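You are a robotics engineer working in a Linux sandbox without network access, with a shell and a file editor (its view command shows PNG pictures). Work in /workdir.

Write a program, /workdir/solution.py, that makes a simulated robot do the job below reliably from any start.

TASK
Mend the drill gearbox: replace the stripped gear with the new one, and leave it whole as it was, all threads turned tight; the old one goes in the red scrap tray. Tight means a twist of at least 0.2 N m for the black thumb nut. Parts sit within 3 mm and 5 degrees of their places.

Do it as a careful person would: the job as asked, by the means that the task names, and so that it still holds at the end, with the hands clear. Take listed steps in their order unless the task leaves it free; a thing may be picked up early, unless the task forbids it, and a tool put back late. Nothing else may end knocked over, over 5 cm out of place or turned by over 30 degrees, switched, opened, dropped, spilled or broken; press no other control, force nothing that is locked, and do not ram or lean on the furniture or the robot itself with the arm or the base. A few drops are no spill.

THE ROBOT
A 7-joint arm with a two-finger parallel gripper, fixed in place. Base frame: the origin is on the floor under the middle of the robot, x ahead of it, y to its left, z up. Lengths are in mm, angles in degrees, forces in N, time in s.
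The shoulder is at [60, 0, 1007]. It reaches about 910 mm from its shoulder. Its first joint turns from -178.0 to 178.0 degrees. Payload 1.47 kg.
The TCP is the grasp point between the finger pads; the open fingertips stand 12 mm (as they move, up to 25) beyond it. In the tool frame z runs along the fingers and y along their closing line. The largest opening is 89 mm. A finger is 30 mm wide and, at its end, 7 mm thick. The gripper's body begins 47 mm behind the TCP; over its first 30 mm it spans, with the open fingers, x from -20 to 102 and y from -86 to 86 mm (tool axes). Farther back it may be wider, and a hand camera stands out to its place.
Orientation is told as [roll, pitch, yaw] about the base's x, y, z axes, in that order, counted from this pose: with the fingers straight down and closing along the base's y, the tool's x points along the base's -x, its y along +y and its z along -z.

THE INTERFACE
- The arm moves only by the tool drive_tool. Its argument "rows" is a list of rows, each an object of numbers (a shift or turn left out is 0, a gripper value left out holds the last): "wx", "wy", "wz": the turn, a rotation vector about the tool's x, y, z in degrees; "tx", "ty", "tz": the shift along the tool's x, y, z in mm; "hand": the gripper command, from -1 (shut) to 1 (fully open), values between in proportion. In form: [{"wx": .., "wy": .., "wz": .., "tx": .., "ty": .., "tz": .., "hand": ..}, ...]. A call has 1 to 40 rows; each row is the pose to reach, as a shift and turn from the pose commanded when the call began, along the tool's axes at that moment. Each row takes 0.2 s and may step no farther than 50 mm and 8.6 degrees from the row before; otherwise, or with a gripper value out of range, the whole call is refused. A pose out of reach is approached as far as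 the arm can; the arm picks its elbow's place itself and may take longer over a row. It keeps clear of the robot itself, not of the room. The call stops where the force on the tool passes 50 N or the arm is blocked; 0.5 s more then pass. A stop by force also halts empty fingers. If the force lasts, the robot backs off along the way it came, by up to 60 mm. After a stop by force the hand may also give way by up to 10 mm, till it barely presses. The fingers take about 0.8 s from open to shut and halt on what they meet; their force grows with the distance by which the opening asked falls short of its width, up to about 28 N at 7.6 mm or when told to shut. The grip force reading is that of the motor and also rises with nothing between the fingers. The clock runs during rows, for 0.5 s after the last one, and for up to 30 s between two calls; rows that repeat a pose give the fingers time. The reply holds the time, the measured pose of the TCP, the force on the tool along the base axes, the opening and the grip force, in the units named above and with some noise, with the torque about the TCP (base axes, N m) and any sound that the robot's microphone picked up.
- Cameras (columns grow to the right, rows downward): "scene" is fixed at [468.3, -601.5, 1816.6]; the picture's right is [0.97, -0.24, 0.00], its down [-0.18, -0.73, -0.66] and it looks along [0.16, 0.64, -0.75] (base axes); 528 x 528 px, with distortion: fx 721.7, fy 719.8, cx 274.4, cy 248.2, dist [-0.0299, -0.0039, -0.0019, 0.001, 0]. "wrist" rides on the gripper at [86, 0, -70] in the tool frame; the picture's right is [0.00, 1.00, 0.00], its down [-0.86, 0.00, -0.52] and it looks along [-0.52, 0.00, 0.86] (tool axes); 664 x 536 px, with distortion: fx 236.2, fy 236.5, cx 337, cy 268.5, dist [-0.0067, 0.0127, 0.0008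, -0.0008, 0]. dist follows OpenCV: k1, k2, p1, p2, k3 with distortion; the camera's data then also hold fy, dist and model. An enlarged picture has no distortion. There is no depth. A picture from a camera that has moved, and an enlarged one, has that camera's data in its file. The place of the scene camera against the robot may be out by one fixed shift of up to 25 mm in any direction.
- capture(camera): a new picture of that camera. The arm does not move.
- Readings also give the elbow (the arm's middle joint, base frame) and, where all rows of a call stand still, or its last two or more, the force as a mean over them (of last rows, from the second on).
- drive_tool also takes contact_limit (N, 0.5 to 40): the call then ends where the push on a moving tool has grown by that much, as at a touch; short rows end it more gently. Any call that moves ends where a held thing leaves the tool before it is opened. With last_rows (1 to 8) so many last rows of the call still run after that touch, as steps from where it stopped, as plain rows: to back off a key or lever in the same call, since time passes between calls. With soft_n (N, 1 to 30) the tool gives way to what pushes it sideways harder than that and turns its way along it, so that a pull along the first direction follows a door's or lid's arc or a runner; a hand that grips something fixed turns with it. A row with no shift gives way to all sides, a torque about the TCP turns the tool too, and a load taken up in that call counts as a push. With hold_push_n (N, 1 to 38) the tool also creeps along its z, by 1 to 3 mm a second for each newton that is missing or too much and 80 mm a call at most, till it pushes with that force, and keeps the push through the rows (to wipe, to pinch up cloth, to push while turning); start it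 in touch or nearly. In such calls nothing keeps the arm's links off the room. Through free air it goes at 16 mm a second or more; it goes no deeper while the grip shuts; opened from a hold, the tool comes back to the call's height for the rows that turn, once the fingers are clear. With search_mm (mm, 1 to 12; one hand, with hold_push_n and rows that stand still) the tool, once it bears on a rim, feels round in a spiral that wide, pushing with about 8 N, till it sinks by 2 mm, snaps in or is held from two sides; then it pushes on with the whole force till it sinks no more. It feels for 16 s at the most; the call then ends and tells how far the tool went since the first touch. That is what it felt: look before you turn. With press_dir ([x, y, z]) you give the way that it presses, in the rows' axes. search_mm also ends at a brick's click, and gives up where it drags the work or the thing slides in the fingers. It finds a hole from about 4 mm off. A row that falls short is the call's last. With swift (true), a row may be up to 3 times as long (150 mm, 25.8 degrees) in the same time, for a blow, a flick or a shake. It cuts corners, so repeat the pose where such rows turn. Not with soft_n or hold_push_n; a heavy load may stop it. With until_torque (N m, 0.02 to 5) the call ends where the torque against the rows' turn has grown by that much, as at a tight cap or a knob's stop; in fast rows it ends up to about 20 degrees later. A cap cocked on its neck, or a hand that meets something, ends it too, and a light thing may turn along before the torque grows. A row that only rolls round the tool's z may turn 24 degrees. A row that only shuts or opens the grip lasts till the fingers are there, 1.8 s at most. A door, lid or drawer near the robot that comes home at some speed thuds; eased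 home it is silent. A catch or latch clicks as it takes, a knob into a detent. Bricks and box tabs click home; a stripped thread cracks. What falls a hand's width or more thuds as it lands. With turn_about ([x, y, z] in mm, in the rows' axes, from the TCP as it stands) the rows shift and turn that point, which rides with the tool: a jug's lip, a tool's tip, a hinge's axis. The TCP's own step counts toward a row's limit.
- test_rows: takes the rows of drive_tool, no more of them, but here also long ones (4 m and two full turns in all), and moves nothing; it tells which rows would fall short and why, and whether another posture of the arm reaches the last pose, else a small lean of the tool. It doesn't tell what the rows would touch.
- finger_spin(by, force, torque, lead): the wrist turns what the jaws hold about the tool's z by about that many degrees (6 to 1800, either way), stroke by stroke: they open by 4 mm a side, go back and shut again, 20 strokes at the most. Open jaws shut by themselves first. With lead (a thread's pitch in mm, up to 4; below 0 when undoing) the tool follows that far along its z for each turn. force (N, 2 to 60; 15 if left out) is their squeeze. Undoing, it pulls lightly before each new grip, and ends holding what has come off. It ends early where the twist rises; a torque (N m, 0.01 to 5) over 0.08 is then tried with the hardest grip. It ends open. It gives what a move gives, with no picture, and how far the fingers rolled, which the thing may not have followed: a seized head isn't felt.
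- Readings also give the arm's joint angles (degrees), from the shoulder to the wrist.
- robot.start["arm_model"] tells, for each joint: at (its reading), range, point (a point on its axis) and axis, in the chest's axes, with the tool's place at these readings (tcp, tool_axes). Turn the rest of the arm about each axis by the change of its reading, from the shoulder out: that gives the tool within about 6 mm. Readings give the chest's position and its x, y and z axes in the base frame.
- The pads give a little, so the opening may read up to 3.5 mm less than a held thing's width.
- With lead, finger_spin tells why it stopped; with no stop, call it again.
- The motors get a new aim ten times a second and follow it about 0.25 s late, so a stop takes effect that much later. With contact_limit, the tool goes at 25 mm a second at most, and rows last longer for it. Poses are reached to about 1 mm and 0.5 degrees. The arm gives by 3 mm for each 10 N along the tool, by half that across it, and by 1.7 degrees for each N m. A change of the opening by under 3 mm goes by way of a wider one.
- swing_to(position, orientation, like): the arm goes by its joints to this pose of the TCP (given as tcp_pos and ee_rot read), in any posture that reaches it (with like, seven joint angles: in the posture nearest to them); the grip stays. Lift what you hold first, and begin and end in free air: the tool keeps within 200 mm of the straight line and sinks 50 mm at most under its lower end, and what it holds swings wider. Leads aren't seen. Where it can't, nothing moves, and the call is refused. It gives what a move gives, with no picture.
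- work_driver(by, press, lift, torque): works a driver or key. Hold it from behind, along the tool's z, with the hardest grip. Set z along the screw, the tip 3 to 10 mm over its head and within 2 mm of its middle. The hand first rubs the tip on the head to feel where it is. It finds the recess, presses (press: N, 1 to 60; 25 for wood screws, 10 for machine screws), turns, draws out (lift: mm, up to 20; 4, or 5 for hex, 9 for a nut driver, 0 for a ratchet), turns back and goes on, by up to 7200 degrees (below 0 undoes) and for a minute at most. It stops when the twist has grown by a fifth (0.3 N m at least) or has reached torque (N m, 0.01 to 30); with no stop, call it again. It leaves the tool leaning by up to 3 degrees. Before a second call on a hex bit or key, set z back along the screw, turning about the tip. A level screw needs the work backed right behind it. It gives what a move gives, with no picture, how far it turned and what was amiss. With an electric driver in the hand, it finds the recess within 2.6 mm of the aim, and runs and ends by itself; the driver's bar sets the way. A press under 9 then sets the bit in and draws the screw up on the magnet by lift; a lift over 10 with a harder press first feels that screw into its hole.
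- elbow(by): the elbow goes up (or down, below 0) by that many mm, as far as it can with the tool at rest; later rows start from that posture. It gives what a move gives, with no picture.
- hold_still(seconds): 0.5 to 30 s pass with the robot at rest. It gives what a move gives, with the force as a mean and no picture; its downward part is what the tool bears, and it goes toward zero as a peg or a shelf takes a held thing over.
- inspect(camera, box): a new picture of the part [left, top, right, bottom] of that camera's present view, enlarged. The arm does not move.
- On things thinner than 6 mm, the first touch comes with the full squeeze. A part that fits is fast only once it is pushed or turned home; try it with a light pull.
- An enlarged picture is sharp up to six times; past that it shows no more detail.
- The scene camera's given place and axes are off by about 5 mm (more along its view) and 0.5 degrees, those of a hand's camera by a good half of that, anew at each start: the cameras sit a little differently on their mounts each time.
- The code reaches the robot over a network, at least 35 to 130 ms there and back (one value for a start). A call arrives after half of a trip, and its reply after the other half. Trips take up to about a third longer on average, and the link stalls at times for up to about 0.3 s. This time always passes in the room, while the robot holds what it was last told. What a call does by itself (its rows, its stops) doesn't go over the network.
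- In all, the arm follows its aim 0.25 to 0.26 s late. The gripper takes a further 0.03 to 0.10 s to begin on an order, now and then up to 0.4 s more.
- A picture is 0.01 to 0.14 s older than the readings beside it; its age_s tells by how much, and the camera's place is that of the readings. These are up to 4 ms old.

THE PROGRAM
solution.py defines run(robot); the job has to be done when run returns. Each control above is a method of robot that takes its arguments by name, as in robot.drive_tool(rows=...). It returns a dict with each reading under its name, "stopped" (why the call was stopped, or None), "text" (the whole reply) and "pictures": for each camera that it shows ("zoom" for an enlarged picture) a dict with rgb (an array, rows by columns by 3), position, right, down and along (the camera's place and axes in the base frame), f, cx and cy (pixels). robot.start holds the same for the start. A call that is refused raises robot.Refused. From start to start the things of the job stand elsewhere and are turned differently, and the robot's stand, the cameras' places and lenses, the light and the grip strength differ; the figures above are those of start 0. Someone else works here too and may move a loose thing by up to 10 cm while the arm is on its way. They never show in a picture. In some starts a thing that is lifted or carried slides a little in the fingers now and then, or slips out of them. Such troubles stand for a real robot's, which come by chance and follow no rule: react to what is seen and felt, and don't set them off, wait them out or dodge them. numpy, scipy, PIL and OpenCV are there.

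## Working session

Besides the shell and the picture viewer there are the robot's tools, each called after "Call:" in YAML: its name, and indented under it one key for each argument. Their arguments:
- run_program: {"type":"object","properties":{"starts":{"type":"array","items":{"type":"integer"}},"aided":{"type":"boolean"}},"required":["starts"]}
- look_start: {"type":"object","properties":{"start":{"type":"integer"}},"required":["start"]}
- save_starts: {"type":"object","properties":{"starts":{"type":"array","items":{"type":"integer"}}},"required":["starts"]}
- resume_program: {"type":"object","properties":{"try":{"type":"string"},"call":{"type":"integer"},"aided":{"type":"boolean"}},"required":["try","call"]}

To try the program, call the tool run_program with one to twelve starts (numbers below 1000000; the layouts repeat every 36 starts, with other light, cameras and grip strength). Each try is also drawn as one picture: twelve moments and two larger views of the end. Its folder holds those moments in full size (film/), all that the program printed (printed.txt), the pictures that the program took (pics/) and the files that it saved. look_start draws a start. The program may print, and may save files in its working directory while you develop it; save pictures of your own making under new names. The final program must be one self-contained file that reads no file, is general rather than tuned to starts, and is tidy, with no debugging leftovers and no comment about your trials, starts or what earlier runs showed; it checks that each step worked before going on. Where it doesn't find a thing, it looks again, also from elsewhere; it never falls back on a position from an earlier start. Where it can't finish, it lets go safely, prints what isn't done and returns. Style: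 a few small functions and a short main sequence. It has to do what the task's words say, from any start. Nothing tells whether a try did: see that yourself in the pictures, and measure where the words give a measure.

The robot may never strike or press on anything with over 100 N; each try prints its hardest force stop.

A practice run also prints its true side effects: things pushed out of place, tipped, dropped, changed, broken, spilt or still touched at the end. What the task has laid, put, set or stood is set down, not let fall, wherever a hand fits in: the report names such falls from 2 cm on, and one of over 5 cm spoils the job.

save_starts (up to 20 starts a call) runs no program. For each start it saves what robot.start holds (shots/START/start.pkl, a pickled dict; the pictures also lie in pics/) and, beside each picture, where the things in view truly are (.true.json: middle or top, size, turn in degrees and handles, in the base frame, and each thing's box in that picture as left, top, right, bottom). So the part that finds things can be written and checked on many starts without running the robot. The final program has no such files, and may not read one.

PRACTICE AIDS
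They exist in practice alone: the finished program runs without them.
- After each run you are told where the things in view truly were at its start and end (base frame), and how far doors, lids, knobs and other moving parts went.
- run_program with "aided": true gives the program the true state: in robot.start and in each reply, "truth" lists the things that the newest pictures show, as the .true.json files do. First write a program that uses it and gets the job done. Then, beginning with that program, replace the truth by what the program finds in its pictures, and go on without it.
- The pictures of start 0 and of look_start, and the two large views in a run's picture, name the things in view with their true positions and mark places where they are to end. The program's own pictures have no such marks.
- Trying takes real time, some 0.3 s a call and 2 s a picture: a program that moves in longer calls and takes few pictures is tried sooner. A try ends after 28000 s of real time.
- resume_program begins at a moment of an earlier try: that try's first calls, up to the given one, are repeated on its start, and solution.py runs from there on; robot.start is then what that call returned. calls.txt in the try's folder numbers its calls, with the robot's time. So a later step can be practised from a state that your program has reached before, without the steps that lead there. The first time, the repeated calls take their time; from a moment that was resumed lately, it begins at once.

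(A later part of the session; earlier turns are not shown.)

```bash
cd /workdir && cat src/d_bench.py src/c_pose.py src/c_part.py
```

```text
TRAVEL = 210.0
CELL = 3.0
PITCHES = np.arange(-45, 46, 5)
TURNS = np.arange(-135, 136, 15)
MARGINS = np.array([0, 3, 6, 9, 12, 18, 24, 36])


def outlines(mask):
    return cv2.findContours(mask, cv2.RETR_EXTERNAL, cv2.CHAIN_APPROX_SIMPLE)[0]


def grow(cells, margin):
    return cv2.dilate(cells, np.uint8(disc(margin, CELL)))


def slab(x0, x1, y0, y1, z, step=12):
    """Points on a level rectangle and on its mirror image across y = 0."""
    x, y = np.meshgrid(np.linspace(x0, x1, int((x1 - x0) / step) + 2), np.linspace(y0, y1, int((y1 - y0) / step) + 2))
    return np.vstack([np.column_stack([x.ravel(), side * y.ravel(), np.full(x.size, z)]) for side in (1, -1)])


def fingertip(opening):
    """How far the fingers stand beyond the TCP."""
    return 24.5 - 12.5 * (opening / 89) ** 2


def wide_for(width):
    """The opening with which the fingers go round a part that may lie askew."""
    return min(1.1 * width + 14, 89)


def hand_outline(width, opening):
    """Points on the underside of the closing fingers, the gripper, its camera and the wrist, in the tool's axes."""
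    gap = opening / 2
    fingers = [(gap + 7, fingertip(width)), (gap + 12, 8), (gap + 22, -14), (gap + 36, -32), (gap * 0.74 + 56, -45)]
    body = [(-38, 38, 54, -47), (-58, -38, 19, -83), (-58, -38, 19, -122), (76, 112, 22, -63), (76, 112, 22, -103)]
    return np.vstack([slab(-15, 15, width / 2, y, z, 7) for y, z in fingers]
                     + [slab(x0, x1, 0, y, z) for x0, x1, y, z in body]
                     + [slab(-65, 65, 0, 65, z, 30) for z in range(-160, -330, -40)])


class Bench:
    """The gearbox's place, and a map round it. u points away from the robot, v along the gearbox to the left."""

    def __init__(self, middle, axis, z=BENCH):
        self.middle, self.z = middle, z
        self.out = azimuth(middle) + wrap(axis + 90 - azimuth(middle), 180)
        self.frame = np.array([unit(self.out), unit(self.out + 90)])
        self.uv = grid(450, CELL)
        self.cells = middle + self.uv @ self.frame
        self.parts, self.gearbox, self.foreign = [], self.bare_gearbox(), np.zeros(self.uv.shape[:2], bool)

    def at(self, u, v, height):
        return np.r_[self.middle + np.array([u, v]) @ self.frame, self.z + height]

    def index(self, points):
        cells = np.rint((points[..., :2] - self.middle) @ self.frame.T / CELL).astype(int) + len(self.uv) // 2
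        return tuple(np.moveaxis(cells.clip(0, len(self.uv) - 1), -1, 0))

    def bare_gearbox(self):
        """The heights of its base, posts, housing, shafts and studs."""
        u, v = np.abs(self.uv).transpose(2, 0, 1)
        bowl = np.hypot(u, np.maximum(v - 15, 0))
        return np.max([12.0 * self.within(43, 98), 72 * self.within(30, 77),
                       78 * (bowl < 36), 90 * (np.abs(bowl - 33) < 3), 90 * (self.within(13, 74) & (bowl > 33)),
                       131 * (np.hypot(u, v - 17) < 6), 150 * (np.hypot(u, v - STUD) < 6)], 0)

    def near(self, place, radius):
        return np.linalg.norm(self.cells - place[:2], axis=-1) < radius

    def seen(self, views, colour, height, parts=()):
        """Where any of the views shows the colour, or one of the parts, at that height over the bench."""
        found = 0
        for view in views:
            mask = np.uint8(view.colours[colour])
            for part in parts:
                outline = cv2.convexHull(np.int32(view.pixels(np.vstack(part.faces(part.place, part.axes)))))
                cv2.polylines(cv2.fillConvexPoly(mask, outline, 1), [outline], True, 1, 5)
            found |= view.flat(mask, self.cells, self.z + height) > 0.5
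        return np.uint8(found)

    def chart(self, views):
        """Map the free mat, what stands on it, and the instruction sheet that leans back behind the gearbox."""
        parked = [part for part in self.placed() if part.place[2] < self.z + 70]
        layers = [self.seen(views, 'mat', height, parked if height else ()) for height in range(0, 110, 10)]
        clear = np.array([cv2.morphologyEx(layer, cv2.MORPH_OPEN, np.ones((3, 3))) for layer in layers])
        clear[0] &= clear[1]
        self.sheet = self.find_sheet(clear[0])
        rim = cv2.convexHull(max(outlines(clear[0]), key=cv2.contourArea))
        self.inset = CELL * cv2.distanceTransform(cv2.fillConvexPoly(np.zeros_like(clear[0]), rim, 1), cv2.DIST_L2, 3)
        self.standing = np.where((self.inset > 2.5 * CELL) & (self.sheet < 0), 10 * np.cumprod(1 - clear, 0).sum(0), 45.0)
        self.views, self.mat, self.tray = views, self.standing == 0, self.find_tray(views)
        self.loose = ~self.mat & (self.seen(views, 'red', 4) == 0)
        self.standing[self.within(50, 105) | (self.sheet > -15)] = 0
        if self.tray is not None:
            self.standing[self.near(self.tray, 85) & (self.standing > 25)] = 25

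    def within(self, half_u, half_v):
        return (np.abs(self.uv) < [half_u, half_v]).all(-1)

    def find_sheet(self, clear):
        """The height of the instruction sheet over each cell, from where the clear mat ends; below 0 off the sheet."""
        u, v = self.uv[:, 0, 0], self.uv[0, :, 1]
        edge = np.column_stack([np.where(clear, u[:, None], 0).max(0), v])[np.abs(v) < 170]
        _, angle, foot = max(((np.abs(edge @ unit(angle) - foot) < 4).sum(), angle, foot)
                             for angle in range(-30, 31) for foot in edge @ unit(angle))
        heights = 2 * (self.uv @ unit(angle) - foot + 5)
        hidden = grow(1 - grow(clear, 35), 60)
        return np.where(hidden | (heights > 130), heights, -99)

    def find_tray(self, views):
        red = cv2.morphologyEx(self.seen(views, 'red', 12), cv2.MORPH_CLOSE, np.ones((7, 7))) * (self.sheet < 0)
        for (j, i), sides, _ in map(cv2.minAreaRect, outlines(red)):
            if 85 < min(sides) * CELL and max(sides) * CELL < 150:
                return self.cells[round(i), round(j)]

    def stands(self, part):
        """Whether the part stands upright on the mat; if so, its pose is made exactly that."""
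        if part.axes[2, 2] < 0.97 or abs(part.place[2] - self.z - part.height) > 3:
            return False
        part.place, part.axes = np.r_[part.place[:2], self.z + part.height], turn_by([0, 0, bearing(part.axes[:, 0])])
        return True

    def footprint(self, points):
        hull = cv2.convexHull(np.int32(np.column_stack(self.index(points)[::-1])))
        return cv2.fillConvexPoly(np.zeros(self.uv.shape[:2], np.uint8), hull, 1)

    def known(self, gripped=None, radius=np.inf):
        """How high the gearbox and its parts stand on each cell, but for the gripped part's drums up to that radius."""
        heights = self.gearbox
        for part in self.placed():
            for drum, points in zip(part.drums, part.faces(part.place, part.axes)):
                if part is not gripped or drum[0] > radius:
                    top = points[points[:, 2].argmax()]
                    below = ((self.cells - top[:2]) @ part.axes[:2, 2] / part.axes[2, 2]).clip(0)
                    heights = np.maximum(heights, self.footprint(points) * (top[2] - below - self.z))
        return heights

    def placed(self):
        return [part for part in self.parts if part.place is not None]

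    def taken(self, margin):
        """The cells under the parts whose places are known."""
        prints = [self.footprint(np.vstack(part.faces(part.place, part.axes))) for part in self.placed()]
        return grow(sum(prints, np.zeros_like(self.gearbox)), margin) > 0

    def roominess(self, gripped=None, radius=np.inf):
        """A function that tells by how many mm each set of points clears what stands on the bench, or -3."""
        heights = np.max([self.standing * ~self.taken(10), self.known(gripped, radius), self.sheet], 0)
        grown = np.float32(np.dstack([grow(heights + margin / 3 * (heights > 0), margin) for margin in MARGINS]))
        return lambda points: np.r_[-3, MARGINS][(points[..., 2:] - self.z > grown[self.index(points)]).all(-2).sum(-1)]

    def possibility(self, part):
        """A function that tells whether the part can have its middle at a point, neither sunk in nor afloat."""
        known = self.known()
        low = self.z + np.maximum(cv2.erode(known, np.ones((5, 5))) + 3, part.height / 2 - 4)
        high = self.z + grow(known, part.radius) + np.hypot(part.radius, part.height / 2) + 8
        return lambda points: (low[self.index(points)] < points[..., 2]) & (points[..., 2] < high[self.index(points)])

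    def likely_places(self, part):
        """Where to look for the part, likeliest first: things of its size and colour, and the top of the gearbox."""
        radii = np.hypot(*grid(part.radius + 15, CELL).T)
        core, ring = radii < min(0.6 * part.radius, 25), (radii > part.radius + 3) & (radii < part.radius + 15)
        loose = self.loose & ~self.foreign & ~self.within(43, 98) & (self.sheet < 0) & ~self.taken(3)
        colour = self.seen(self.views, part.colour, part.height / 3)
        score = share(loose, core) ** 2 * (0.2 + 0.8 * share(colour, core)) * share(~self.loose, ring)
        top = self.known()[self.within(20, 30)].mean().clip(100, 125) + 10
        places = [(0.3 - np.linalg.norm(place - part.seat) / 2000, place)
                  for place in (self.at(0, v, top) for v in ((0, -50, 50) if part.round else (0,)))]
        while score.max() > 0.08 and len(places) < 8:
            places.append((score.max(), np.r_[self.cells[peak(score)], self.z + part.height / 2]))
            score[self.near(places[-1][1], part.radius + 20)] = 0
        return [place for _, place in sorted(places, key=lambda entry: -entry[0])]

    def best_pose(self, positions, headings, pitch, outline, costs=0, gripped=None):
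        """Of the tool's positions and headings, the comfortable pair with the most room: room, position, heading."""
        room = self.roominess(gripped)
        rooms = np.array([room(positions[:, None] + outline @ pitched(heading, pitch).T) for heading in headings])
        turns = np.abs(np.subtract.outer(headings, azimuth(positions)))
        awkward = (turns > 142) | ~np.array([comfortable(positions, pitched(heading, pitch)) for heading in headings])
        merits = np.minimum(rooms, 24) + 0.01 * rooms - 60 * (rooms < 3) - costs
        k, n = peak(merits - 0.002 * turns - (40 + 0.2 * turns) * awkward)
        return -3 if awkward[k, n] else rooms[k, n], positions[n], headings[k]

    def free_spot(self, outline, pitch, pose):
        """Room, position and heading near the pose where the outline just touches the open mat, well inside it."""
        spots = self.cells[::4, ::4][self.mat[::4, ::4]]
        spots = spots[np.abs(np.linalg.norm(spots - SHOULDER[:2], axis=1) - 520) < 170]
        positions = np.insert(spots, 2, self.z + 0.1 - (outline @ pitched(0, pitch)[2]).min(), axis=1)
        headings = azimuth(self.middle) + TURNS
        costs = 0.06 * np.linalg.norm(spots - pose[:2], axis=1) - 0.08 * np.minimum(self.inset[self.index(spots)], 150)
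        return self.best_pose(positions, headings, pitch, outline, costs + 0.05 * np.abs(headings - pose[3])[:, None])


def best_pitch(part, held, hand):
    """The pitch in which the hand best sets the part down, and how far that is from upright and from touching."""
    ups = np.insert(unit(90 - PITCHES) * [[1], [-1]], 1, 0, axis=0)
    falls = (np.vstack(part.faces(*held)) @ ups).min(0) - (hand @ ups).min(0) + 1
    flaws = np.degrees(np.arccos((held[1][:, 2] @ ups).clip(-1, 1))) + falls.clip(0)
    return PITCHES[flaws.argmin()], flaws.min()


def holds(part):
    """Ways to close the fingers on the part as it lies: middle, width, heading, and how askew the fingers meet it."""
    axis = part.axes[:, 2]
    for heading in azimuth(part.place) + wrap(bearing(part.axes[:, 1]) - azimuth(part.place) + np.arange(0, 360, 15)):
        x, y, z = np.r_[unit(heading + 90), 0] @ part.axes
        for radius, stretch, top, foot in part.drums:
            yield part.place - axis * (top + foot) / 2, 2 * radius, heading, np.hypot(2 * x, z) if stretch else abs(z)
        if part.round:
            yield part.place - axis * part.height / 2, part.height, heading, 1.6 * np.hypot(x, y) + 0.1


def plan_grips(part, bench):
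    """Grips with room for the hand that let it set the part upright: cost, position, heading, pitch, width."""
    rooms = {}
    for middle, width, heading, askew in holds(part):
        if askew > 0.75:
            continue
        if width not in rooms:
            rooms[width] = bench.roominess(part, np.inf if width == part.height else width / 2)
        hand = hand_outline(width, wide_for(width))
        for pitch in PITCHES[::3]:
            axes = pitched(heading, pitch)
            if abs(heading - azimuth(middle)) > 142 or not comfortable(middle - 15 * axes[:, 2], axes):
                continue
            for x, depth in product((-12, 0, 12), (1, 5, 9, 15)):
                position = middle - axes @ [x, 0, fingertip(width) - depth]
                room = rooms[width](position + hand @ axes.T)
                if room >= 0:
                    flaw = best_pitch(part, (axes.T @ (part.place - position), axes.T @ part.axes), hand)[1]
                    doubt = 40 * askew + 600 * askew ** 3 + 120 / (room + 3) + 30 / depth + 0.3 * abs(x) + 0.1 * abs(pitch)
                    yield flaw * (0.4 + flaw / 100) + doubt, position, heading, pitch, width


def gearbox_marks(middle, axis, z):
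    """The ring on the cover and the two nuts: places and radii."""
    nuts = [(np.r_[middle + side * unit(axis), z + NUT_TOP], thumb_nut().rings) for side in (STUD, -STUD)]
    return [(np.r_[middle, z + COVER_TOP], gearbox_cover().rings)] + nuts


def calibrate(pictures, bench):
    """Fit the camera's mount and the gearbox's place to close pictures: the mount and the bench, or None."""
    fit = np.r_[np.zeros(6), bench.middle, bench.out + 90, bench.z]
    for reach in (12, 2):
        sightings = []
        for view in (View(picture, fit[:6]) for picture in pictures):
            for k, (place, rings) in enumerate(gearbox_marks(fit[6:8], *fit[8:])):
                found, score = find_rings(view, place, rings, reach)
                if score > 0.5:
                    scale = (found - view.position) @ view.axes[:, 2] / view.picture['f']
                    sightings.append((view.picture, k, view.pixels(found), scale))
        if len(sightings) < 1.8 * len(pictures):
            return None

        def misses(fit):
            marks = gearbox_marks(fit[6:8], *fit[8:])
            return np.concatenate([(View(picture, fit[:6]).pixels(marks[k][0]) - pixel) * scale
                                   for picture, k, pixel, scale in sightings] + [fit[:3] * 0.01, fit[3:6] * 0.1])
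        fit = least_squares(misses, fit, loss='soft_l1', f_scale=0.15).x
    if np.median(np.abs(misses(fit))) < 0.3:
        return fit[:6], Bench(fit[6:8], *fit[8:])


class Matcher:
    """Compares a part's edges and colour with one view, at a scale of so many mm to a pixel."""

    def __init__(self, part, view, place, step):
        self.part, self.view, self.step = part, view, step
        self.scale = min((place - view.position) @ view.axes[:, 2] / view.picture['f'] / step, 1)
        shrink = dict(dsize=None, fx=self.scale, fy=self.scale, interpolation=cv2.INTER_AREA)
        mat = view.colours['mat']
        shadowless = np.where(mat[..., None], (view.rgb[mat].sum(0) + 1) / (mat.sum() + 1), view.rgb)
        gy, gx = np.gradient(cv2.GaussianBlur(cv2.resize(np.sqrt(shadowless + 4), **shrink), (0, 0), 1), axis=(0, 1))
        edges = ((gx + 1j * gy) ** 2).sum(-1) / ((gx * gx + gy * gy).sum(-1) + 0.1)
        colour = cv2.resize(np.float32(view.colours[part.colour]), **shrink)
        self.features = np.float32(np.dstack([edges.real, edges.imag, colour - 1, np.ones_like(colour)]))
        loops = [stadium(radius, stretch, 2 * step) - depth * UP
                 for radius, stretch, *depths in part.drums for depth in depths]
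        loops += [stadium(part.rings[0], 0, 2 * step) - depth * UP for depth in (0, part.height)]
        self.rims = np.vstack([np.stack([loop[:-1], loop[1:]], 1) for loop in loops])
        self.core = np.vstack([stadium(0.75 * radius, stretch, 5 * step) - (top + foot) / 2 * UP
                               for radius, stretch, top, foot in part.drums])

    def pixels(self, points):
        return (self.view.pixels(points) + 0.5) * self.scale - 0.5

    def visible_edges(self, eye):
        """Short pieces of the rims and flanks that an eye at this place in the part's frame sees."""
        pieces = [self.rims]
        for (radius, stretch, top, foot), side in product(self.part.drums, (90, -90)):
            out = unit(bearing(eye) + side)
            line = np.r_[radius * out + [stretch * np.sign(out[0]), 0], 0] - np.outer(np.linspace(top, foot, 5), UP)
            pieces.append(np.stack([line[:-1], line[1:]], 1))
        pieces = np.vstack(pieces)
        toward = eye / np.linalg.norm(eye) * self.part.radius
        x, y, z = (pieces.mean(1) + np.r_[0, np.geomspace(0.06, 2, 10)][:, None, None] * toward).T
        hidden = [(np.hypot(np.maximum(np.abs(x) - stretch, 0), y) < radius - 0.4) & (top < -z) & (-z < foot)
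                  for radius, stretch, top, foot in self.part.drums]
        return pieces[~np.any(hidden, (0, 2))]

    def marks(self, place, axes):
        """The pixels that tell of the part in that pose, and the weights of the features there."""
        ends = self.pixels(place + self.visible_edges((self.view.position - place) @ axes) @ axes.T)
        run = (ends[:, 1] - ends[:, 0]) @ [1, 1j] * self.step / (10 * self.part.radius)
        edges = -run * run / (abs(run) + 1e-9)
        weights = np.vstack([np.c_[edges.real, edges.imag, 0 * abs(run), -0.2 * abs(run)],
                             np.full((len(self.core), 4), [0, 0, 0.3 / len(self.core), 0])])
        return np.vstack([ends.mean(1), self.pixels(place + self.core @ axes.T)]), weights

    def score(self, place, axes):
        pixels, weights = self.marks(place, axes)
        return (cv2.remap(self.features, np.float32(pixels[None]), None, cv2.INTER_LINEAR)[0] * weights).sum()

    def score_map(self, place, axes):
        """The score for the part shifted so that its place falls on each pixel."""
        pixels, weights = self.marks(place, axes)
        offsets = np.rint(pixels - self.pixels(place)).astype(int)
        half = np.abs(offsets).max()
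        kernel = np.zeros((2 * half + 1, 2 * half + 1, 4))
        np.add.at(kernel, (offsets[:, 1] + half, offsets[:, 0] + half), weights)
        return sum(spread(self.features[..., k], kernel[..., k]) for k in range(3)) + weights[:, 3].sum()


def attitudes(part):
    """Ways in which the part can be turned, about 13 degrees apart."""
    for tilt in np.arange(0, 181, 12):
        for heading in np.linspace(0, 360, int(28 * np.sin(np.radians(tilt))) + 1, endpoint=False):
            for spin in (0,) if part.round else range(0, 180, 15):
                yield turn_by([0, 0, heading]) @ turn_by([0, tilt, 0]) @ turn_by([0, 0, spin])


def agreed(scores):
    """The mean of the views' scores without the worst, as something may stand in its way."""
    return (np.sum(scores, 0) - np.min(scores, 0)) / (len(scores) - 1)


def rough_poses(part, views, guess, possible):
    """The few best, distinct poses on a grid round the guess: middle and axes."""
    step = part.radius / 13
    matchers = [Matcher(part, view, guess, step) for view in views]
    ticks = np.linspace(-1, 1, 41) * (18 + part.radius / 2)
    shifts = np.stack(np.meshgrid(ticks, ticks, ticks[::2]), -1).reshape(len(ticks), -1, 3)
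    barred = ~possible(guess + shifts)
    moves, poses, chosen = [m.pixels(guess + shifts) - m.pixels(guess) for m in matchers], [], []
    for axes in attitudes(part):
        place = guess + axes[:, 2] * part.height / 2
        score = agreed([cv2.remap(m.score_map(place, axes), np.float32(m.pixels(place) + move), None, cv2.INTER_LINEAR)
                        for m, move in zip(matchers, moves)]) - barred
        poses.append((score.max(), guess + shifts[peak(score)], axes))
    for _, middle, axes in sorted(poses, key=lambda pose: -pose[0]):
        if len(chosen) < 6 and all(axes[:, 2] @ other[:, 2] < 0.93 for _, other in chosen):
            chosen.append((middle, axes))
    return chosen


def refine(part, views, middle, axes):
    """The pose nearby that fits the views best: score, place, axes."""
    def posed(change):
        turned = turn_by(change[3:] * 4) @ axes
        return middle + change[:3] * part.radius / 13 + turned[:, 2] * part.height / 2, turned

    change = np.zeros(6)
    for step in (part.radius / 13, part.radius / 24):
        matchers = [Matcher(part, view, middle, step) for view in views]
        fit = minimize(lambda change: -agreed([m.score(*posed(change)) for m in matchers]), change, method='Nelder-Mead',
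                       options=dict(initial_simplex=change + np.eye(7, 6) - 0.2, maxfev=150, xatol=0.1, fatol=0.002))
        change = fit.x
    return -fit.fun, *posed(change)


def locate(part, views, guess, possible):
    """The poses near the guess that fit the views and put the part's middle where it can be: score, place, axes."""
    poses = [refine(part, views, *pose) for pose in rough_poses(part, views, guess, possible)]
    return [(score, place, axes) for score, place, axes in poses if possible(place - axes[:, 2] * part.height / 2)]


def stadium(radius, stretch, step):
    """Evenly spaced points round a level circle that is stretched along x, back to the first one."""
    ring = unit(np.arange(1, 362, 2))
    ring = radius * ring + [[stretch], [0]] * np.sign(ring)
    run = np.r_[0, np.cumsum(np.hypot(*np.diff(ring)))]
    stops = np.linspace(0, run[-1], max(int(run[-1] / step), 8) + 1)
    return np.column_stack([np.interp(stops, run, ring[0]), np.interp(stops, run, ring[1]), 0 * stops])


@dataclass(eq=False)
class Part:
    """Sizes in mm. A part's place is the middle of its top face."""
    name: str
    colour: str
    rings: tuple            # radii of the circles on the top face
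    drums: tuple            # its body: radius, stretch, and depth of the top and of the foot of each piece
    width: float            # between the fingers
    opening: float          # of the fingers on their way to it
    grip: float             # height of the TCP over the top face
    entry: float            # height over its seat at which it meets the shaft or stud
    match: float            # the score that its model reaches in a clear view
    seat: np.ndarray = None
    place: np.ndarray = None
    axes: np.ndarray = None
    held: tuple = None      # its place and axes in the tool's frame

    def __post_init__(self):
        self.height = max(foot for *_, foot in self.drums)
        self.radius = max(radius + stretch for radius, stretch, *_ in self.drums)
        self.round = not any(stretch for _, stretch, *_ in self.drums)

    def lies(self, place, axes):
        """Note a pose that was seen; of the two that look the same, the one nearer to the last."""
        if len(self.drums) == 1 and axes[2, 2] < 0:
            place, axes = place - axes[:, 2] * self.height, axes * [1, -1, -1]
        if self.round:
            axes = turn_by([0, 0, bearing(axes[:, 2])]) @ turn_by([0, np.degrees(np.arccos(axes[2, 2].clip(-1, 1))), 0])
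        self.place, self.axes = place, axes if axes[:, 1] @ self.axes[:, 1] > 0 else axes * [-1, -1, 1]

    def sight(self, view, guess, reach):
        """The upright part's place near the guess, and how well it shows; glare can hide the ring on the cover's knob."""
        place, score = find_rings(view, guess, self.rings, reach)
        if score < 0.6 and not self.round:
            rim, clearness = find_rings(view, guess, [10.5], reach)
            return (place, score) if score > clearness - 0.3 else (rim, clearness - 0.3)
        return place, score

    def faces(self, place, axes):
        """For each drum, points on its top and foot."""
        return [place + np.vstack([stadium(radius * scale, stretch, 8) - depth * UP
                                   for depth in depths for scale in (1, 0.6, 0.2)]) @ axes.T
                for radius, stretch, *depths in self.drums]


def thumb_nut():
    return Part('thumb nut', 'dark', (3.25, 12.5), ((12.7, 0, 0, 9.5), (6.7, 0, 9.5, 15)), 25.5, 36, 11.5, 14, 0.65)


def gear(name, colour):
    return Part(name, colour, (4.25, 9), ((9, 0, 0, 18), (25, 0, 18, 28)), 17.7, 30, 9.5, 45, 0.75)


def double_gear():
    drums = (8, 0, 0, 18), (19.3, 0, 18, 26), (9, 0, 26, 38)
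    return Part('double gear', 'dark', (3.25, 8), drums, 15.5, 28, 9.5, 46, 0.4)


def nylon_bush():
    return Part('bush', 'pale', (4.3, 9.6), ((9.5, 0, 0, 13),), 18.9, 30, 13.5, 17, 0.85)


def gearbox_cover():
    drums = (11, 0, 0, 18), (35, 15, 18, 56), (11, 62, 18.5, 24)
    return Part('cover', 'pale', (4, 7), drums, 70, 89, -20, 36, 0.4)
```

```bash
cd /workdir && cat src/a_view.py src/b_arm.py; cat dev/cover.py; cat dev/dbg.py
```

```text
"""Mend the drill gearbox: open it, scrap the stripped gear, fit the new one, and close it with the nuts tight.

Lengths are in mm and angles in degrees, in the robot's base frame. A heading is the direction from the fingers to the
hand's camera. Heights of the gearbox count from the bench.
"""
from contextlib import suppress
from dataclasses import dataclass
from functools import cached_property
from itertools import product

import cv2
import numpy as np
from scipy.optimize import least_squares, minimize
from scipy.spatial.transform import Rotation

BENCH = 740.0
STUD = 61.0
NUT_TOP = 142.5
COVER_TOP = 145.8


def unit(degrees):
    return np.array([np.cos(np.radians(degrees)), np.sin(np.radians(degrees))])


def bearing(vector):
    return np.degrees(np.arctan2(vector[1], vector[0]))


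def wrap(degrees, period=360.0):
    return (degrees + period / 2) % period - period / 2


def turn_by(vector):
    return Rotation.from_rotvec(vector, degrees=True).as_matrix()


def grid(half, step):
    """Offsets (x, y) of a square grid round its middle."""
    ticks = np.arange(-round(half / step), round(half / step) + 1) * step
    return np.stack(np.meshgrid(ticks, ticks, indexing='ij'), -1)


def disc(radius, step):
    return np.hypot(*grid(radius, step).T) < radius + step / 3


def spread(image, kernel):
    return cv2.filter2D(np.float32(image), -1, np.float32(kernel), borderType=cv2.BORDER_CONSTANT)


def share(image, region):
    """The share of the region that the image covers, for the region laid on every cell."""
    return spread(image, region / region.sum())


def peak(score):
    return np.unravel_index(np.argmax(score), score.shape)


class View:
    """A picture with its camera; mount is the camera's shift and turn from its given place."""

    def __init__(self, picture, mount=np.zeros(6)):
        self.picture = picture
        self.rgb = np.float32(picture['rgb'])
        axes = np.column_stack([picture['right'], picture['down'], picture['along']])
        self.position = picture['position'] + axes @ mount[:3]
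        self.axes = axes @ turn_by(mount[3:])

    def pixels(self, points):
        picture = self.picture
        x, y, z = np.moveaxis((points - self.position) @ self.axes, -1, 0)
        x, y = x / np.maximum(z, 1), y / np.maximum(z, 1)
        k1, k2, p1, p2, k3 = picture.get('dist', np.zeros(5))
        r2 = np.minimum(x * x + y * y, 4)
        gain = 1 + r2 * (k1 + r2 * (k2 + r2 * k3))
        u = x * gain + 2 * p1 * x * y + p2 * (r2 + 2 * x * x)
        v = y * gain + 2 * p2 * x * y + p1 * (r2 + 2 * y * y)
        return np.stack([picture['cx'] + picture['f'] * u, picture['cy'] + picture.get('fy', picture['f']) * v], -1)

    def flat(self, image, places, z):
        """The image as it falls on the places (x, y) of a level plane."""
        points = np.concatenate([places, np.full(places.shape[:-1], z)[..., None]], -1)
        return cv2.remap(np.float32(image), np.float32(self.pixels(points)), None, cv2.INTER_LINEAR)

    @cached_property
    def colours(self):
        """Masks of the colours that matter, with the green mat as the standard of light; glare has no colour cast."""
        rgb = cv2.GaussianBlur(self.rgb, (0, 0), 0.6) + 2
        r, g, b = np.moveaxis(rgb, -1, 0)
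        greenish = (g * g > 1.3 * r * b) & (g > 1.02 * np.maximum(r, b))
        standard = np.median(rgb[greenish], 0) if greenish.mean() > 0.01 else np.full(3, 120.0)
        r, g, b = np.moveaxis(rgb / np.where(g[..., None] > 240, standard[1], standard / [0.78, 1, 0.78]), -1, 0)
        mat = (g > 1.13 * r) & (g > 1.13 * b) & (g < 1.7 * r) & (g > 0.2)
        plain = ~mat & (np.maximum(r, b) < 1.25 * np.minimum(r, b)) & (g < 1.25 * r) & (r < 1.25 * g)
        warm = ~mat & (r > 0.95 * g) & (r < 1.9 * g) & (g > 1.2 * b)
        return dict(mat=mat, dark=plain & (g < 1.1), pale=plain & (g > 0.7), red=(r > 1.5 * g) & (b > 0.7 * g),
                    warm=warm, brass=warm & ((b < 0.45 * g) | (r < 1.25 * g)), dull=~mat & ~warm & (g < 1.3))


def ring_map(view, places, z, radii):
    """For each place of a square grid, the share of these level circles round it that shows as an edge."""
    step = places[1, 0, 0] - places[0, 0, 0]
    image = cv2.GaussianBlur(view.flat(np.sqrt(view.rgb + 4), places, z), (0, 0), 1.2)
    gx, gy = np.gradient(image, axis=(0, 1))
    edges = ((gx + 1j * gy) ** 2).sum(-1) / ((gx * gx + gy * gy).sum(-1) + 0.01)
    around = grid(max(radii) + 4 * step, step) @ [1, 1j]
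    rings = [np.exp(-0.5 * ((abs(around) - radius) / step) ** 2) for radius in radii]
    kernel = sum(ring / ring.sum() for ring in rings) * np.exp(2j * np.angle(around)) / len(radii)
    return spread(edges.real, kernel.real) + spread(edges.imag, kernel.imag)


def find_rings(view, guess, radii, reach):
    """The middle of level, concentric circles within reach of the guess, and how well they show (0 to 1)."""
    offsets = grid(max(radii) + reach + 1, 0.2)
    score = ring_map(view, guess[:2] + offsets, guess[2], radii)
    i, j = peak(np.where(np.abs(offsets).max(-1) <= reach, score, -1))
    weights = np.maximum(score[i - 3:i + 4, j - 3:j + 4] - 0.85 * abs(score[i, j]), 0)[..., None] + 1e-9
    middle = (offsets[i - 3:i + 4, j - 3:j + 4] * weights).sum((0, 1)) / weights.sum()
    return guess + np.r_[middle, 0], score[i, j]


def spot_gearbox(view, near, half, step):
    """The best match for two dark nuts beside a grey cover over a wooden base: score, place, long axis."""
    places, masks = near + grid(half, step), view.colours
    rims = ring_map(view, near + grid(half, step / 3), BENCH + NUT_TOP, [12.5])
    dull = view.flat(masks['dull'], places, BENCH + NUT_TOP)
    nuts = cv2.dilate(rims, np.ones((5, 5)))[::3, ::3].clip(0) * share(dull, disc(9, step))
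    grey = view.flat(masks['pale'], places, BENCH + 128)
    wood, mat = view.flat(masks['warm'], places, BENCH + 10), view.flat(masks['mat'], places, BENCH)
    offsets, best = grid(130, step), (0, near, 0)
    for axis in np.arange(0, 180, step):
        along, across = offsets @ unit(axis), np.abs(offsets @ unit(axis + 90))
        base = (np.abs(along) < 95) & (across < 40)
        score = (np.minimum(*(share(nuts, np.hypot(along - side, across) < step) for side in (STUD, -STUD)))
                 * share(grey, np.hypot(np.maximum(np.abs(along) - 12, 0), across) < 34)
                 * np.minimum(share(wood, base) / 0.25, 1)
                 * np.minimum(share(mat, (np.abs(along) < 125) & (across < 100) & ~base) / 0.25, 1))
        if score.max() > best[0]:
            best = score.max(), places[peak(score)], axis
    return best


SHOULDER = np.array([60.0, 0.0, 1007.0])
UP = np.array([0.0, 0.0, 1.0])
HALF_TURN = np.diag([-1.0, 1.0, -1.0])
CAMERA = dict(position=[86, 0, -70], right=[0, 1, 0], down=[-0.856, 0, -0.517], along=[-0.517, 0, 0.856])


class Stuck(Exception):
    """The job can't go on."""


class Dropped(Exception):
    """The held part is no longer between the fingers."""


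def azimuth(place):
    return bearing((place[..., :2] - SHOULDER[:2]).T)


def tool_axes(heading, tilt=(0, 0)):
    """The axes of the upright tool with its camera toward the heading, tilted by a level rotation vector."""
    return turn_by([*tilt, 0]) @ turn_by([0, 0, heading]) @ np.diag([1.0, -1.0, -1.0])


def pitched(heading, pitch):
    """The tool's axes with the camera's side raised by the pitch."""
    return tool_axes(heading, pitch * unit(heading - 90))


def in_reach(position, axes):
    offset = position - SHOULDER
    along, across = offset @ axes[:, 2], np.linalg.norm(np.cross(offset, axes[:, 2]), axis=-1)
    return np.abs(np.hypot(along - 246.7, across - 76) - 457) < 187


def comfortable(position, axes):
    """Whether the arm, elbow up, reaches the pose with its wrist neither straight nor near the end of its roll."""
    forearm = position - SHOULDER
    for _ in range(4):
        side = forearm @ axes * [1, 1, 0]
        wrist = position - SHOULDER - (76 * side / np.linalg.norm(side, axis=-1, keepdims=True) + 246.7 * UP) @ axes.T
        span = np.linalg.norm(wrist, axis=-1)
        slope = np.arcsin(wrist[..., 2] / span) - np.arccos((span / 702 + 49 / span).clip(0, 1)) - 0.22
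        forearm = np.stack([*(np.cos(slope) * unit(bearing(wrist.T))), np.sin(slope)], -1)
    forearm = (forearm @ axes).T
    return in_reach(position, axes) & (forearm[2] < 0.985) & (np.abs(bearing(forearm)) < 142)


def pose_at(position, heading, pitch):
    """Position, heading and tilt, with the tool leaning toward the robot as far as the reach needs it."""
    tilts = pitch * unit(heading - 90) + np.outer(range(45), unit(azimuth(position) - 90))
    return np.r_[position, heading, tilts[np.argmax([in_reach(position, tool_axes(heading, tilt)) for tilt in tilts])]]


class Arm:
    """Moves in base coordinates. It keeps the commanded pose beside the measured position and axes."""

    def __init__(self, robot):
        self.robot, self.mount, self.pitch, self.adrift = robot, np.zeros(6), 0, True
        self.holding = 0  # the width of the held part
        self.settle()
        self.accept()

    @property
    def aim(self):
        return self.pose[:3]

    @property
    def heading(self):
        return self.pose[3]

    def read(self, reply):
        self.position, self.width, self.joints = np.array(reply['tcp_pos']), reply['width'], reply['joint angles']
        self.axes = Rotation.from_euler('xyz', reply['ee_rot'], degrees=True).as_matrix() @ HALF_TURN
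        self.adrift |= 'out of reach' in reply['text']
        return reply['stopped']

    def settle(self):
        self.read(self.robot.hold_still(seconds=0.5))

    def measured_pose(self):
        tilt = np.cross(-UP, self.axes[:, 2])
        tilt *= np.degrees(np.arccos(-self.axes[2, 2].clip(-1, 1))) / (np.linalg.norm(tilt) + 1e-9)
        by_joint = azimuth(self.position) - self.joints[6]
        return np.r_[self.position, by_joint + wrap(bearing(turn_by(-tilt) @ self.axes[:, 0]) - by_joint), tilt[:2]]

    def accept(self):
        """Take the measured pose for the commanded one, which holds only roughly till the next swing."""
        self.pose, self.adrift = self.measured_pose(), True

    def swing(self, pose, joints):
        orientation = Rotation.from_matrix(tool_axes(pose[3], pose[4:]) @ HALF_TURN).as_euler('xyz', degrees=True)
        self.read(self.robot.swing_to(position=pose[:3].tolist(), orientation=orientation.tolist(), like=joints))
        self.pose, self.adrift = pose, False

    def face(self, place):
        """Swing to a high pose toward the place, elbow up and wrist in the middle of its range."""
        self.move(np.r_[self.aim[:2], max(self.aim[2], BENCH + 285)], pitch=0)
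        heading = float(azimuth(place))
        self.swing(np.r_[SHOULDER[:2] + 450 * unit(heading), BENCH + 350, heading, 0, 0], [heading, 0, 0, 90, 0, 90, 0])

    def rows(self, poses):
        axes = tool_axes(self.heading, self.pose[4:])
        turns = Rotation.from_matrix([axes.T @ tool_axes(pose[3], pose[4:]) for pose in poses]).as_rotvec(degrees=True)
        shifts = (poses[:, :3] - self.aim) @ axes
        return [dict(zip(('tx', 'ty', 'tz', 'wx', 'wy', 'wz'), row)) for row in np.c_[shifts, turns].tolist()]

    def move(self, position, heading=None, pitch=None, step=40, **options):
        """Go in a straight line. Returns why it stopped, or None."""
        self.pitch = self.pitch if pitch is None else pitch
        start, end = self.pose, pose_at(position, self.heading if heading is None else heading, self.pitch)
        way = end - start
        count = int(max(np.linalg.norm(way[:3]) / step, np.linalg.norm(way[3:] * [1, 1.5, 1.5]) / 7.5)) + 1
        for leg in np.array_split(np.linspace(start, end, count + 1)[1:], -(-count // 22)):
            stopped = self.read(self.robot.drive_tool(rows=self.rows(leg), **options))
            if not stopped:
                self.pose = leg[-1]
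            elif "row's line" in stopped:
                self.pose = start + way * ((self.position - start[:3]) @ way[:3] / (way[:3] @ way[:3] + 1e-9))
            else:
                self.accept()
            lost = 'left the tool' in (stopped or '')
            self.check_grip(lost)
            if stopped:
                return self.move(position, heading, pitch, step, **options) if lost else stopped

    def check_grip(self, lost=False):
        """If the part has gone, open the fingers, which may have shut on its shaft."""
        if self.holding and (lost or self.width < self.holding - 5):
            self.fingers(self.holding + 12)
            raise Dropped

    def feel(self):
        """Push down lightly and feel round till the held part sinks. False if it doesn't."""
        stopped = self.read(self.robot.drive_tool(rows=[dict(tz=0)] * 3, hold_push_n=8, search_mm=3))
        self.accept()
        return bool(stopped)

    def finger_row(self, opening):
        self.holding = 0
        return dict(hand=float(min(2 * opening / 89 - 1, 1)))

    def fingers(self, opening):
        self.read(self.robot.drive_tool(rows=[self.finger_row(opening)]))

    def roll(self, opening, heading, rise=0.0, **options):
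        """Set the fingers, then roll quickly about the tool's axis to the heading."""
        turn, rows = heading - self.heading, [self.finger_row(opening)]
        for part in np.linspace(0, 1, int(abs(turn) / 24.01) + 2)[1:]:
            rows.append(dict(wz=float(-turn * part), tz=float(-rise * part)))
        stopped = self.read(self.robot.drive_tool(rows=rows, **options))
        part = np.clip((self.measured_pose()[3] - self.heading) / (turn + 1e-9), 0, 1) if stopped else 1
        self.pose = self.pose + np.r_[0, 0, rise, turn, 0, 0] * part
        self.adrift |= bool(stopped)
        return stopped

    def twist(self, width, heading, rise, **options):
        """Shut the fingers on a part of that width and roll with it."""
        stopped = self.roll(0, heading, rise, **options)
        self.holding = width
        self.check_grip()
        return stopped

    def look(self, point=None, radius=None):
        """A picture from the hand at rest; enlarged to the given radius round a point, if there is one."""
        self.settle()
        camera = {key: self.axes @ value for key, value in CAMERA.items()}
        camera['position'] += self.position
        if point is None:
            picture = self.robot.capture(camera='wrist')['pictures']['wrist']
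        else:
            lens = self.robot.start['pictures']['wrist']
            size = np.array(lens['rgb'].shape[1::-1])
            half = lens['f'] * radius / ((point - camera['position']) @ camera['along'])
            half = size * np.clip(half / size[1], 1 / 12, 1 / 2)
            middle = np.clip(View(dict(lens, **camera), self.mount).pixels(point), half, size - half)
            box = [int(edge) for edge in np.r_[middle - half, middle + half]]
            picture = self.robot.inspect(camera='wrist', box=box)['pictures']['zoom']
        return View(dict(picture, position=camera['position']), self.mount)


# ---- practice only: the cover is let fall on purpose and fetched again ----
def run(robot):
    job = Job(robot); job.find_gearbox(); job.find_new_gear()
    bench, arm, cover = job.bench, job.arm, job.cover
    rng = np.random.default_rng(int(abs(arm.mount.sum()) * 1e6))
    for nut in job.nuts: job.remove(nut, job.unscrew, job.park)
    job.take_out(cover)
    for n in range(3):
        outline = np.vstack([hand_outline(arm.width, arm.width + 14), *cover.faces(*cover.held)])
        _, position, heading = bench.free_spot(outline, 0, arm.pose)
        way = position[:2] - bench.middle; part = rng.uniform(45, 100) / np.linalg.norm(way)
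        job.travel(bench.middle + way * part, arm.heading + part * (heading - arm.heading))
        arm.fingers(89); robot.hold_still(seconds=2); cover.held = None; _say('DROP', arm.position); arm.look()
        try: job.fetch(cover); _say('RESULT ok')
        except Dropped: job.seated(cover); job.fetch(cover); _say('RESULT ok')
        except Stuck as e: _say('RESULT', e); print(n, e); return
        job.travel(bench.middle, job.along(cover.held[1][0, 0] < 0))
    job.park(cover)


# ---- practice only ----
import pickle as _pickle, functools as _ft, traceback as _tb
np.set_printoptions(precision=2, suppress=True, linewidth=250)
_LOG = open('log.txt', 'w'); _CALLS = []; _depth = [0]; _last = {}
def _say(*a): print('  ' * _depth[0] + ' '.join(str(x) for x in a), file=_LOG, flush=True)
def _fmt(x):
    if isinstance(x, Part): return x.name
    if isinstance(x, (float, np.floating)): return f'{x:.2f}'
    if isinstance(x, np.ndarray): return str(x) if x.size < 9 else f'<{x.shape}>'
    if isinstance(x, (tuple, list)): return '(' + ', '.join(_fmt(y) for y in x[:6]) + ')'
    if isinstance(x, (View, Job, Arm, Bench, dict)): return '.'
    return getattr(x, "__name__", str(x)[:60])
def _trace(f, name):
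    @_ft.wraps(f)
    def g(*a, **k):
        _say('>', name, _fmt(a), k or ''); _depth[0] += 1
        try:
            r = f(*a, **k)
        except Exception as e:
            _depth[0] -= 1; _say('!', name, repr(e)); raise
        _depth[0] -= 1
        if r is not None: _say('<', name, _fmt(r))
        return r
    return g
def _brief(f, name):
    @_ft.wraps(f)
    def g(*a, **k):
        r = f(*a, **k); _say('=', name, _fmt(a), '->', _fmt(r)); return r
    return g
for _n, _f in list(vars(Job).items()):
    if callable(_f) and _n not in ('__init__', 'along', 'side_heading', 'rise', 'check_grip', 'guesses', 'overviews', 'blobs', 'travel', 'views_round', 'reach_for', 'approach'): setattr(Job, _n, _trace(_f, _n))
_fr = find_rings; _frb = _brief(find_rings, 'rings'); _cal = calibrate
def calibrate(*a):
    global find_rings
    find_rings = _fr; r = _cal(*a); find_rings = _frb
    _say('= calibrate', r and (r[0], r[1].middle, r[1].out, r[1].z)); return r
_loc = locate
def locate(part, views, guess, possible):
    R = _loc(part, views, guess, possible); r = max(R + [(-1, guess, np.eye(3))], key=lambda x: x[0])
    _say('= locate', part.name, 'guess', guess, f'-> score {r[0]:.2f} middle', r[1] - r[2][:, 2] * part.height / 2, f'tilt {np.degrees(np.arccos(r[2][2, 2].clip(-1, 1))):.0f}'); return R
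Bench.likely_places = _brief(Bench.likely_places, 'likely'); _bp = best_pitch
find_rings = _frb; spot_gearbox = _brief(spot_gearbox, 'spot'); Bench.best_pose = _brief(Bench.best_pose, 'best_pose')
class _Proxy:
    def __init__(s, robot): s._r = robot; s.start = robot.start; s.Refused = robot.Refused
    def __getattr__(s, name):
        def call(**k):
            r = getattr(s._r, name)(**k); n = len(_CALLS) + 1
            _CALLS.append((name, k, {a: ({c: {x: y for x, y in p.items() if x != 'rgb'} for c, p in b.items()} if a == 'pictures' else b) for a, b in r.items()}))
            if name == 'hold_still': pass
            elif name == 'test_rows': _say(f'#{n} test', {a: b for a, b in r.items() if a != 'pictures'})
            elif 'tcp_pos' in r:
                _last.update(r); rows = k.get('rows', [])
                _say(f'#{n} {name[:5]}', len(rows), {a: b for a, b in k.items() if a not in ('rows', 'like')} or '', 't', r['clock'], 'p', r['tcp_pos'], 'r', r['ee_rot'], 'F', r['ft_force'], 'Tz', r['wrist_torque'][2], 'w', r['width'], 'q', [round(q) for q in r['joint angles'][2::4]],
                     (r['stopped'] or '')[:75], *[l[:140] for l in r['text'].split('\n') if l.startswith(('out of', 'sound', 'heard', 'strokes', 'fingers rolled')) or 'thud' in l or 'click' in l or 'crack' in l])
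            else:
                _say(f'#{n} {name}', [(t['name'][:12], t.get('centre'), t['yaw'], t.get('tilt')) for t in r.get('truth', []) if not t['name'].startswith(('dry', 'lamp', 'scrap', 'refl', 'gearbox leaf', 'blue', 'red'))])
            return r
        return call
_run = run
def run(robot):
    try: _run(_Proxy(robot))
    except Exception as e:
        _say(_tb.format_exc()); print('EXC', repr(e), 'call', len(_CALLS))
    _pickle.dump(_CALLS, open('calls.pkl', 'wb'))
```

```bash
cd /workdir && wc -l runs/047_start264/log.txt; grep -n -E "best_pose|approach|pick|relay" runs/047_start264/log.txt | tail -40 | cut -c1-230
```

```text
567 runs/047_start264/log.txt
313:  > relay (., cover) 
326:      = best_pose (., <(1109, 3)>, <(19,)>, 0.00, <(1234, 3)>, <(19, 1109)>) -> (24, [728.76  99.44 806.62], -91.80)
334:  > pick (., cover) 
337:    = best_pose (., [[729.28  99.63 776.08]], [  73.2 -106.8], 0, <(816, 3)>, [[0.49]
349:    = best_pose (., [[729.61  99.72 776.08]], [  73.2 -106.8], 0, <(816, 3)>, [[0.49]
351:  < pick False
352:  > relay (., cover) 
365:      = best_pose (., <(1109, 3)>, <(19,)>, 0.00, <(1234, 3)>, <(19, 1109)>) -> (24, [728.76  99.44 805.59], -121.80)
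373:  > pick (., cover) 
376:    = best_pose (., [[728.08  98.92 776.08]], [  73.1 -106.9], 0, <(816, 3)>, [[0.5]
388:    = best_pose (., [[728.39  98.87 776.08]], [  73.1 -106.9], 0, <(816, 3)>, [[0.5]
390:  < pick False
391:  > relay (., cover) 
404:      = best_pose (., <(1109, 3)>, <(19,)>, 0.00, <(1222, 3)>, <(19, 1109)>) -> (24, [728.76  99.44 805.07], -91.80)
412:  > pick (., cover) 
415:    = best_pose (., [[728.98  98.97 776.08]], [ 88.1 -91.9], 0, <(816, 3)>, [[0.05]
427:    = best_pose (., [[729.49  98.81 776.08]], [ 88.1 -91.9], 0, <(816, 3)>, [[0.05]
429:  < pick False
430:  > relay (., cover) 
443:      = best_pose (., <(1109, 3)>, <(19,)>, 0.00, <(1234, 3)>, <(19, 1109)>) -> (24, [728.76  99.44 805.18], -121.80)
451:  > pick (., cover) 
454:    = best_pose (., [[729.04  99.48 776.08]], [ 88.1 -91.9], 0, <(816, 3)>, [[0.05]
466:    = best_pose (., [[730.14  99.94 776.08]], [ 88.1 -91.9], 0, <(816, 3)>, [[0.05]
468:  < pick False
469:  > relay (., cover) 
482:      = best_pose (., <(1109, 3)>, <(19,)>, 0.00, <(1234, 3)>, <(19, 1109)>) -> (24, [728.76  99.44 806.37], 73.20)
490:  > pick (., cover) 
493:    = best_pose (., [[728.54  99.24 776.08]], [ 88.1 -91.9], 0, <(816, 3)>, [[0.05]
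504:    = best_pose (., [[728.88  99.01 776.08]], [ 88.1 -91.9], 0, <(816, 3)>, [[0.05]
506:  < pick False
507:  > relay (., cover) 
520:      = best_pose (., <(1109, 3)>, <(19,)>, 0.00, <(1234, 3)>, <(19, 1109)>) -> (24, [728.76  99.44 806.86], 73.20)
528:  > pick (., cover) 
531:    = best_pose (., [[729.33  99.54 776.08]], [ 88.1 -91.9], 0, <(816, 3)>, [[0.05]
542:    = best_pose (., [[729.6   99.59 776.08]], [ 88.1 -91.9], 0, <(816, 3)>, [[0.05]
544:  < pick False
545:  > relay (., cover) 
558:      = best_pose (., <(1109, 3)>, <(19,)>, 0.00, <(1234, 3)>, <(19, 1109)>) -> (24, [728.76  99.44 805.8 ], -31.80)
566:! fetch Stuck('the cover could not be picked up')
567:RESULT the cover could not be picked up
```

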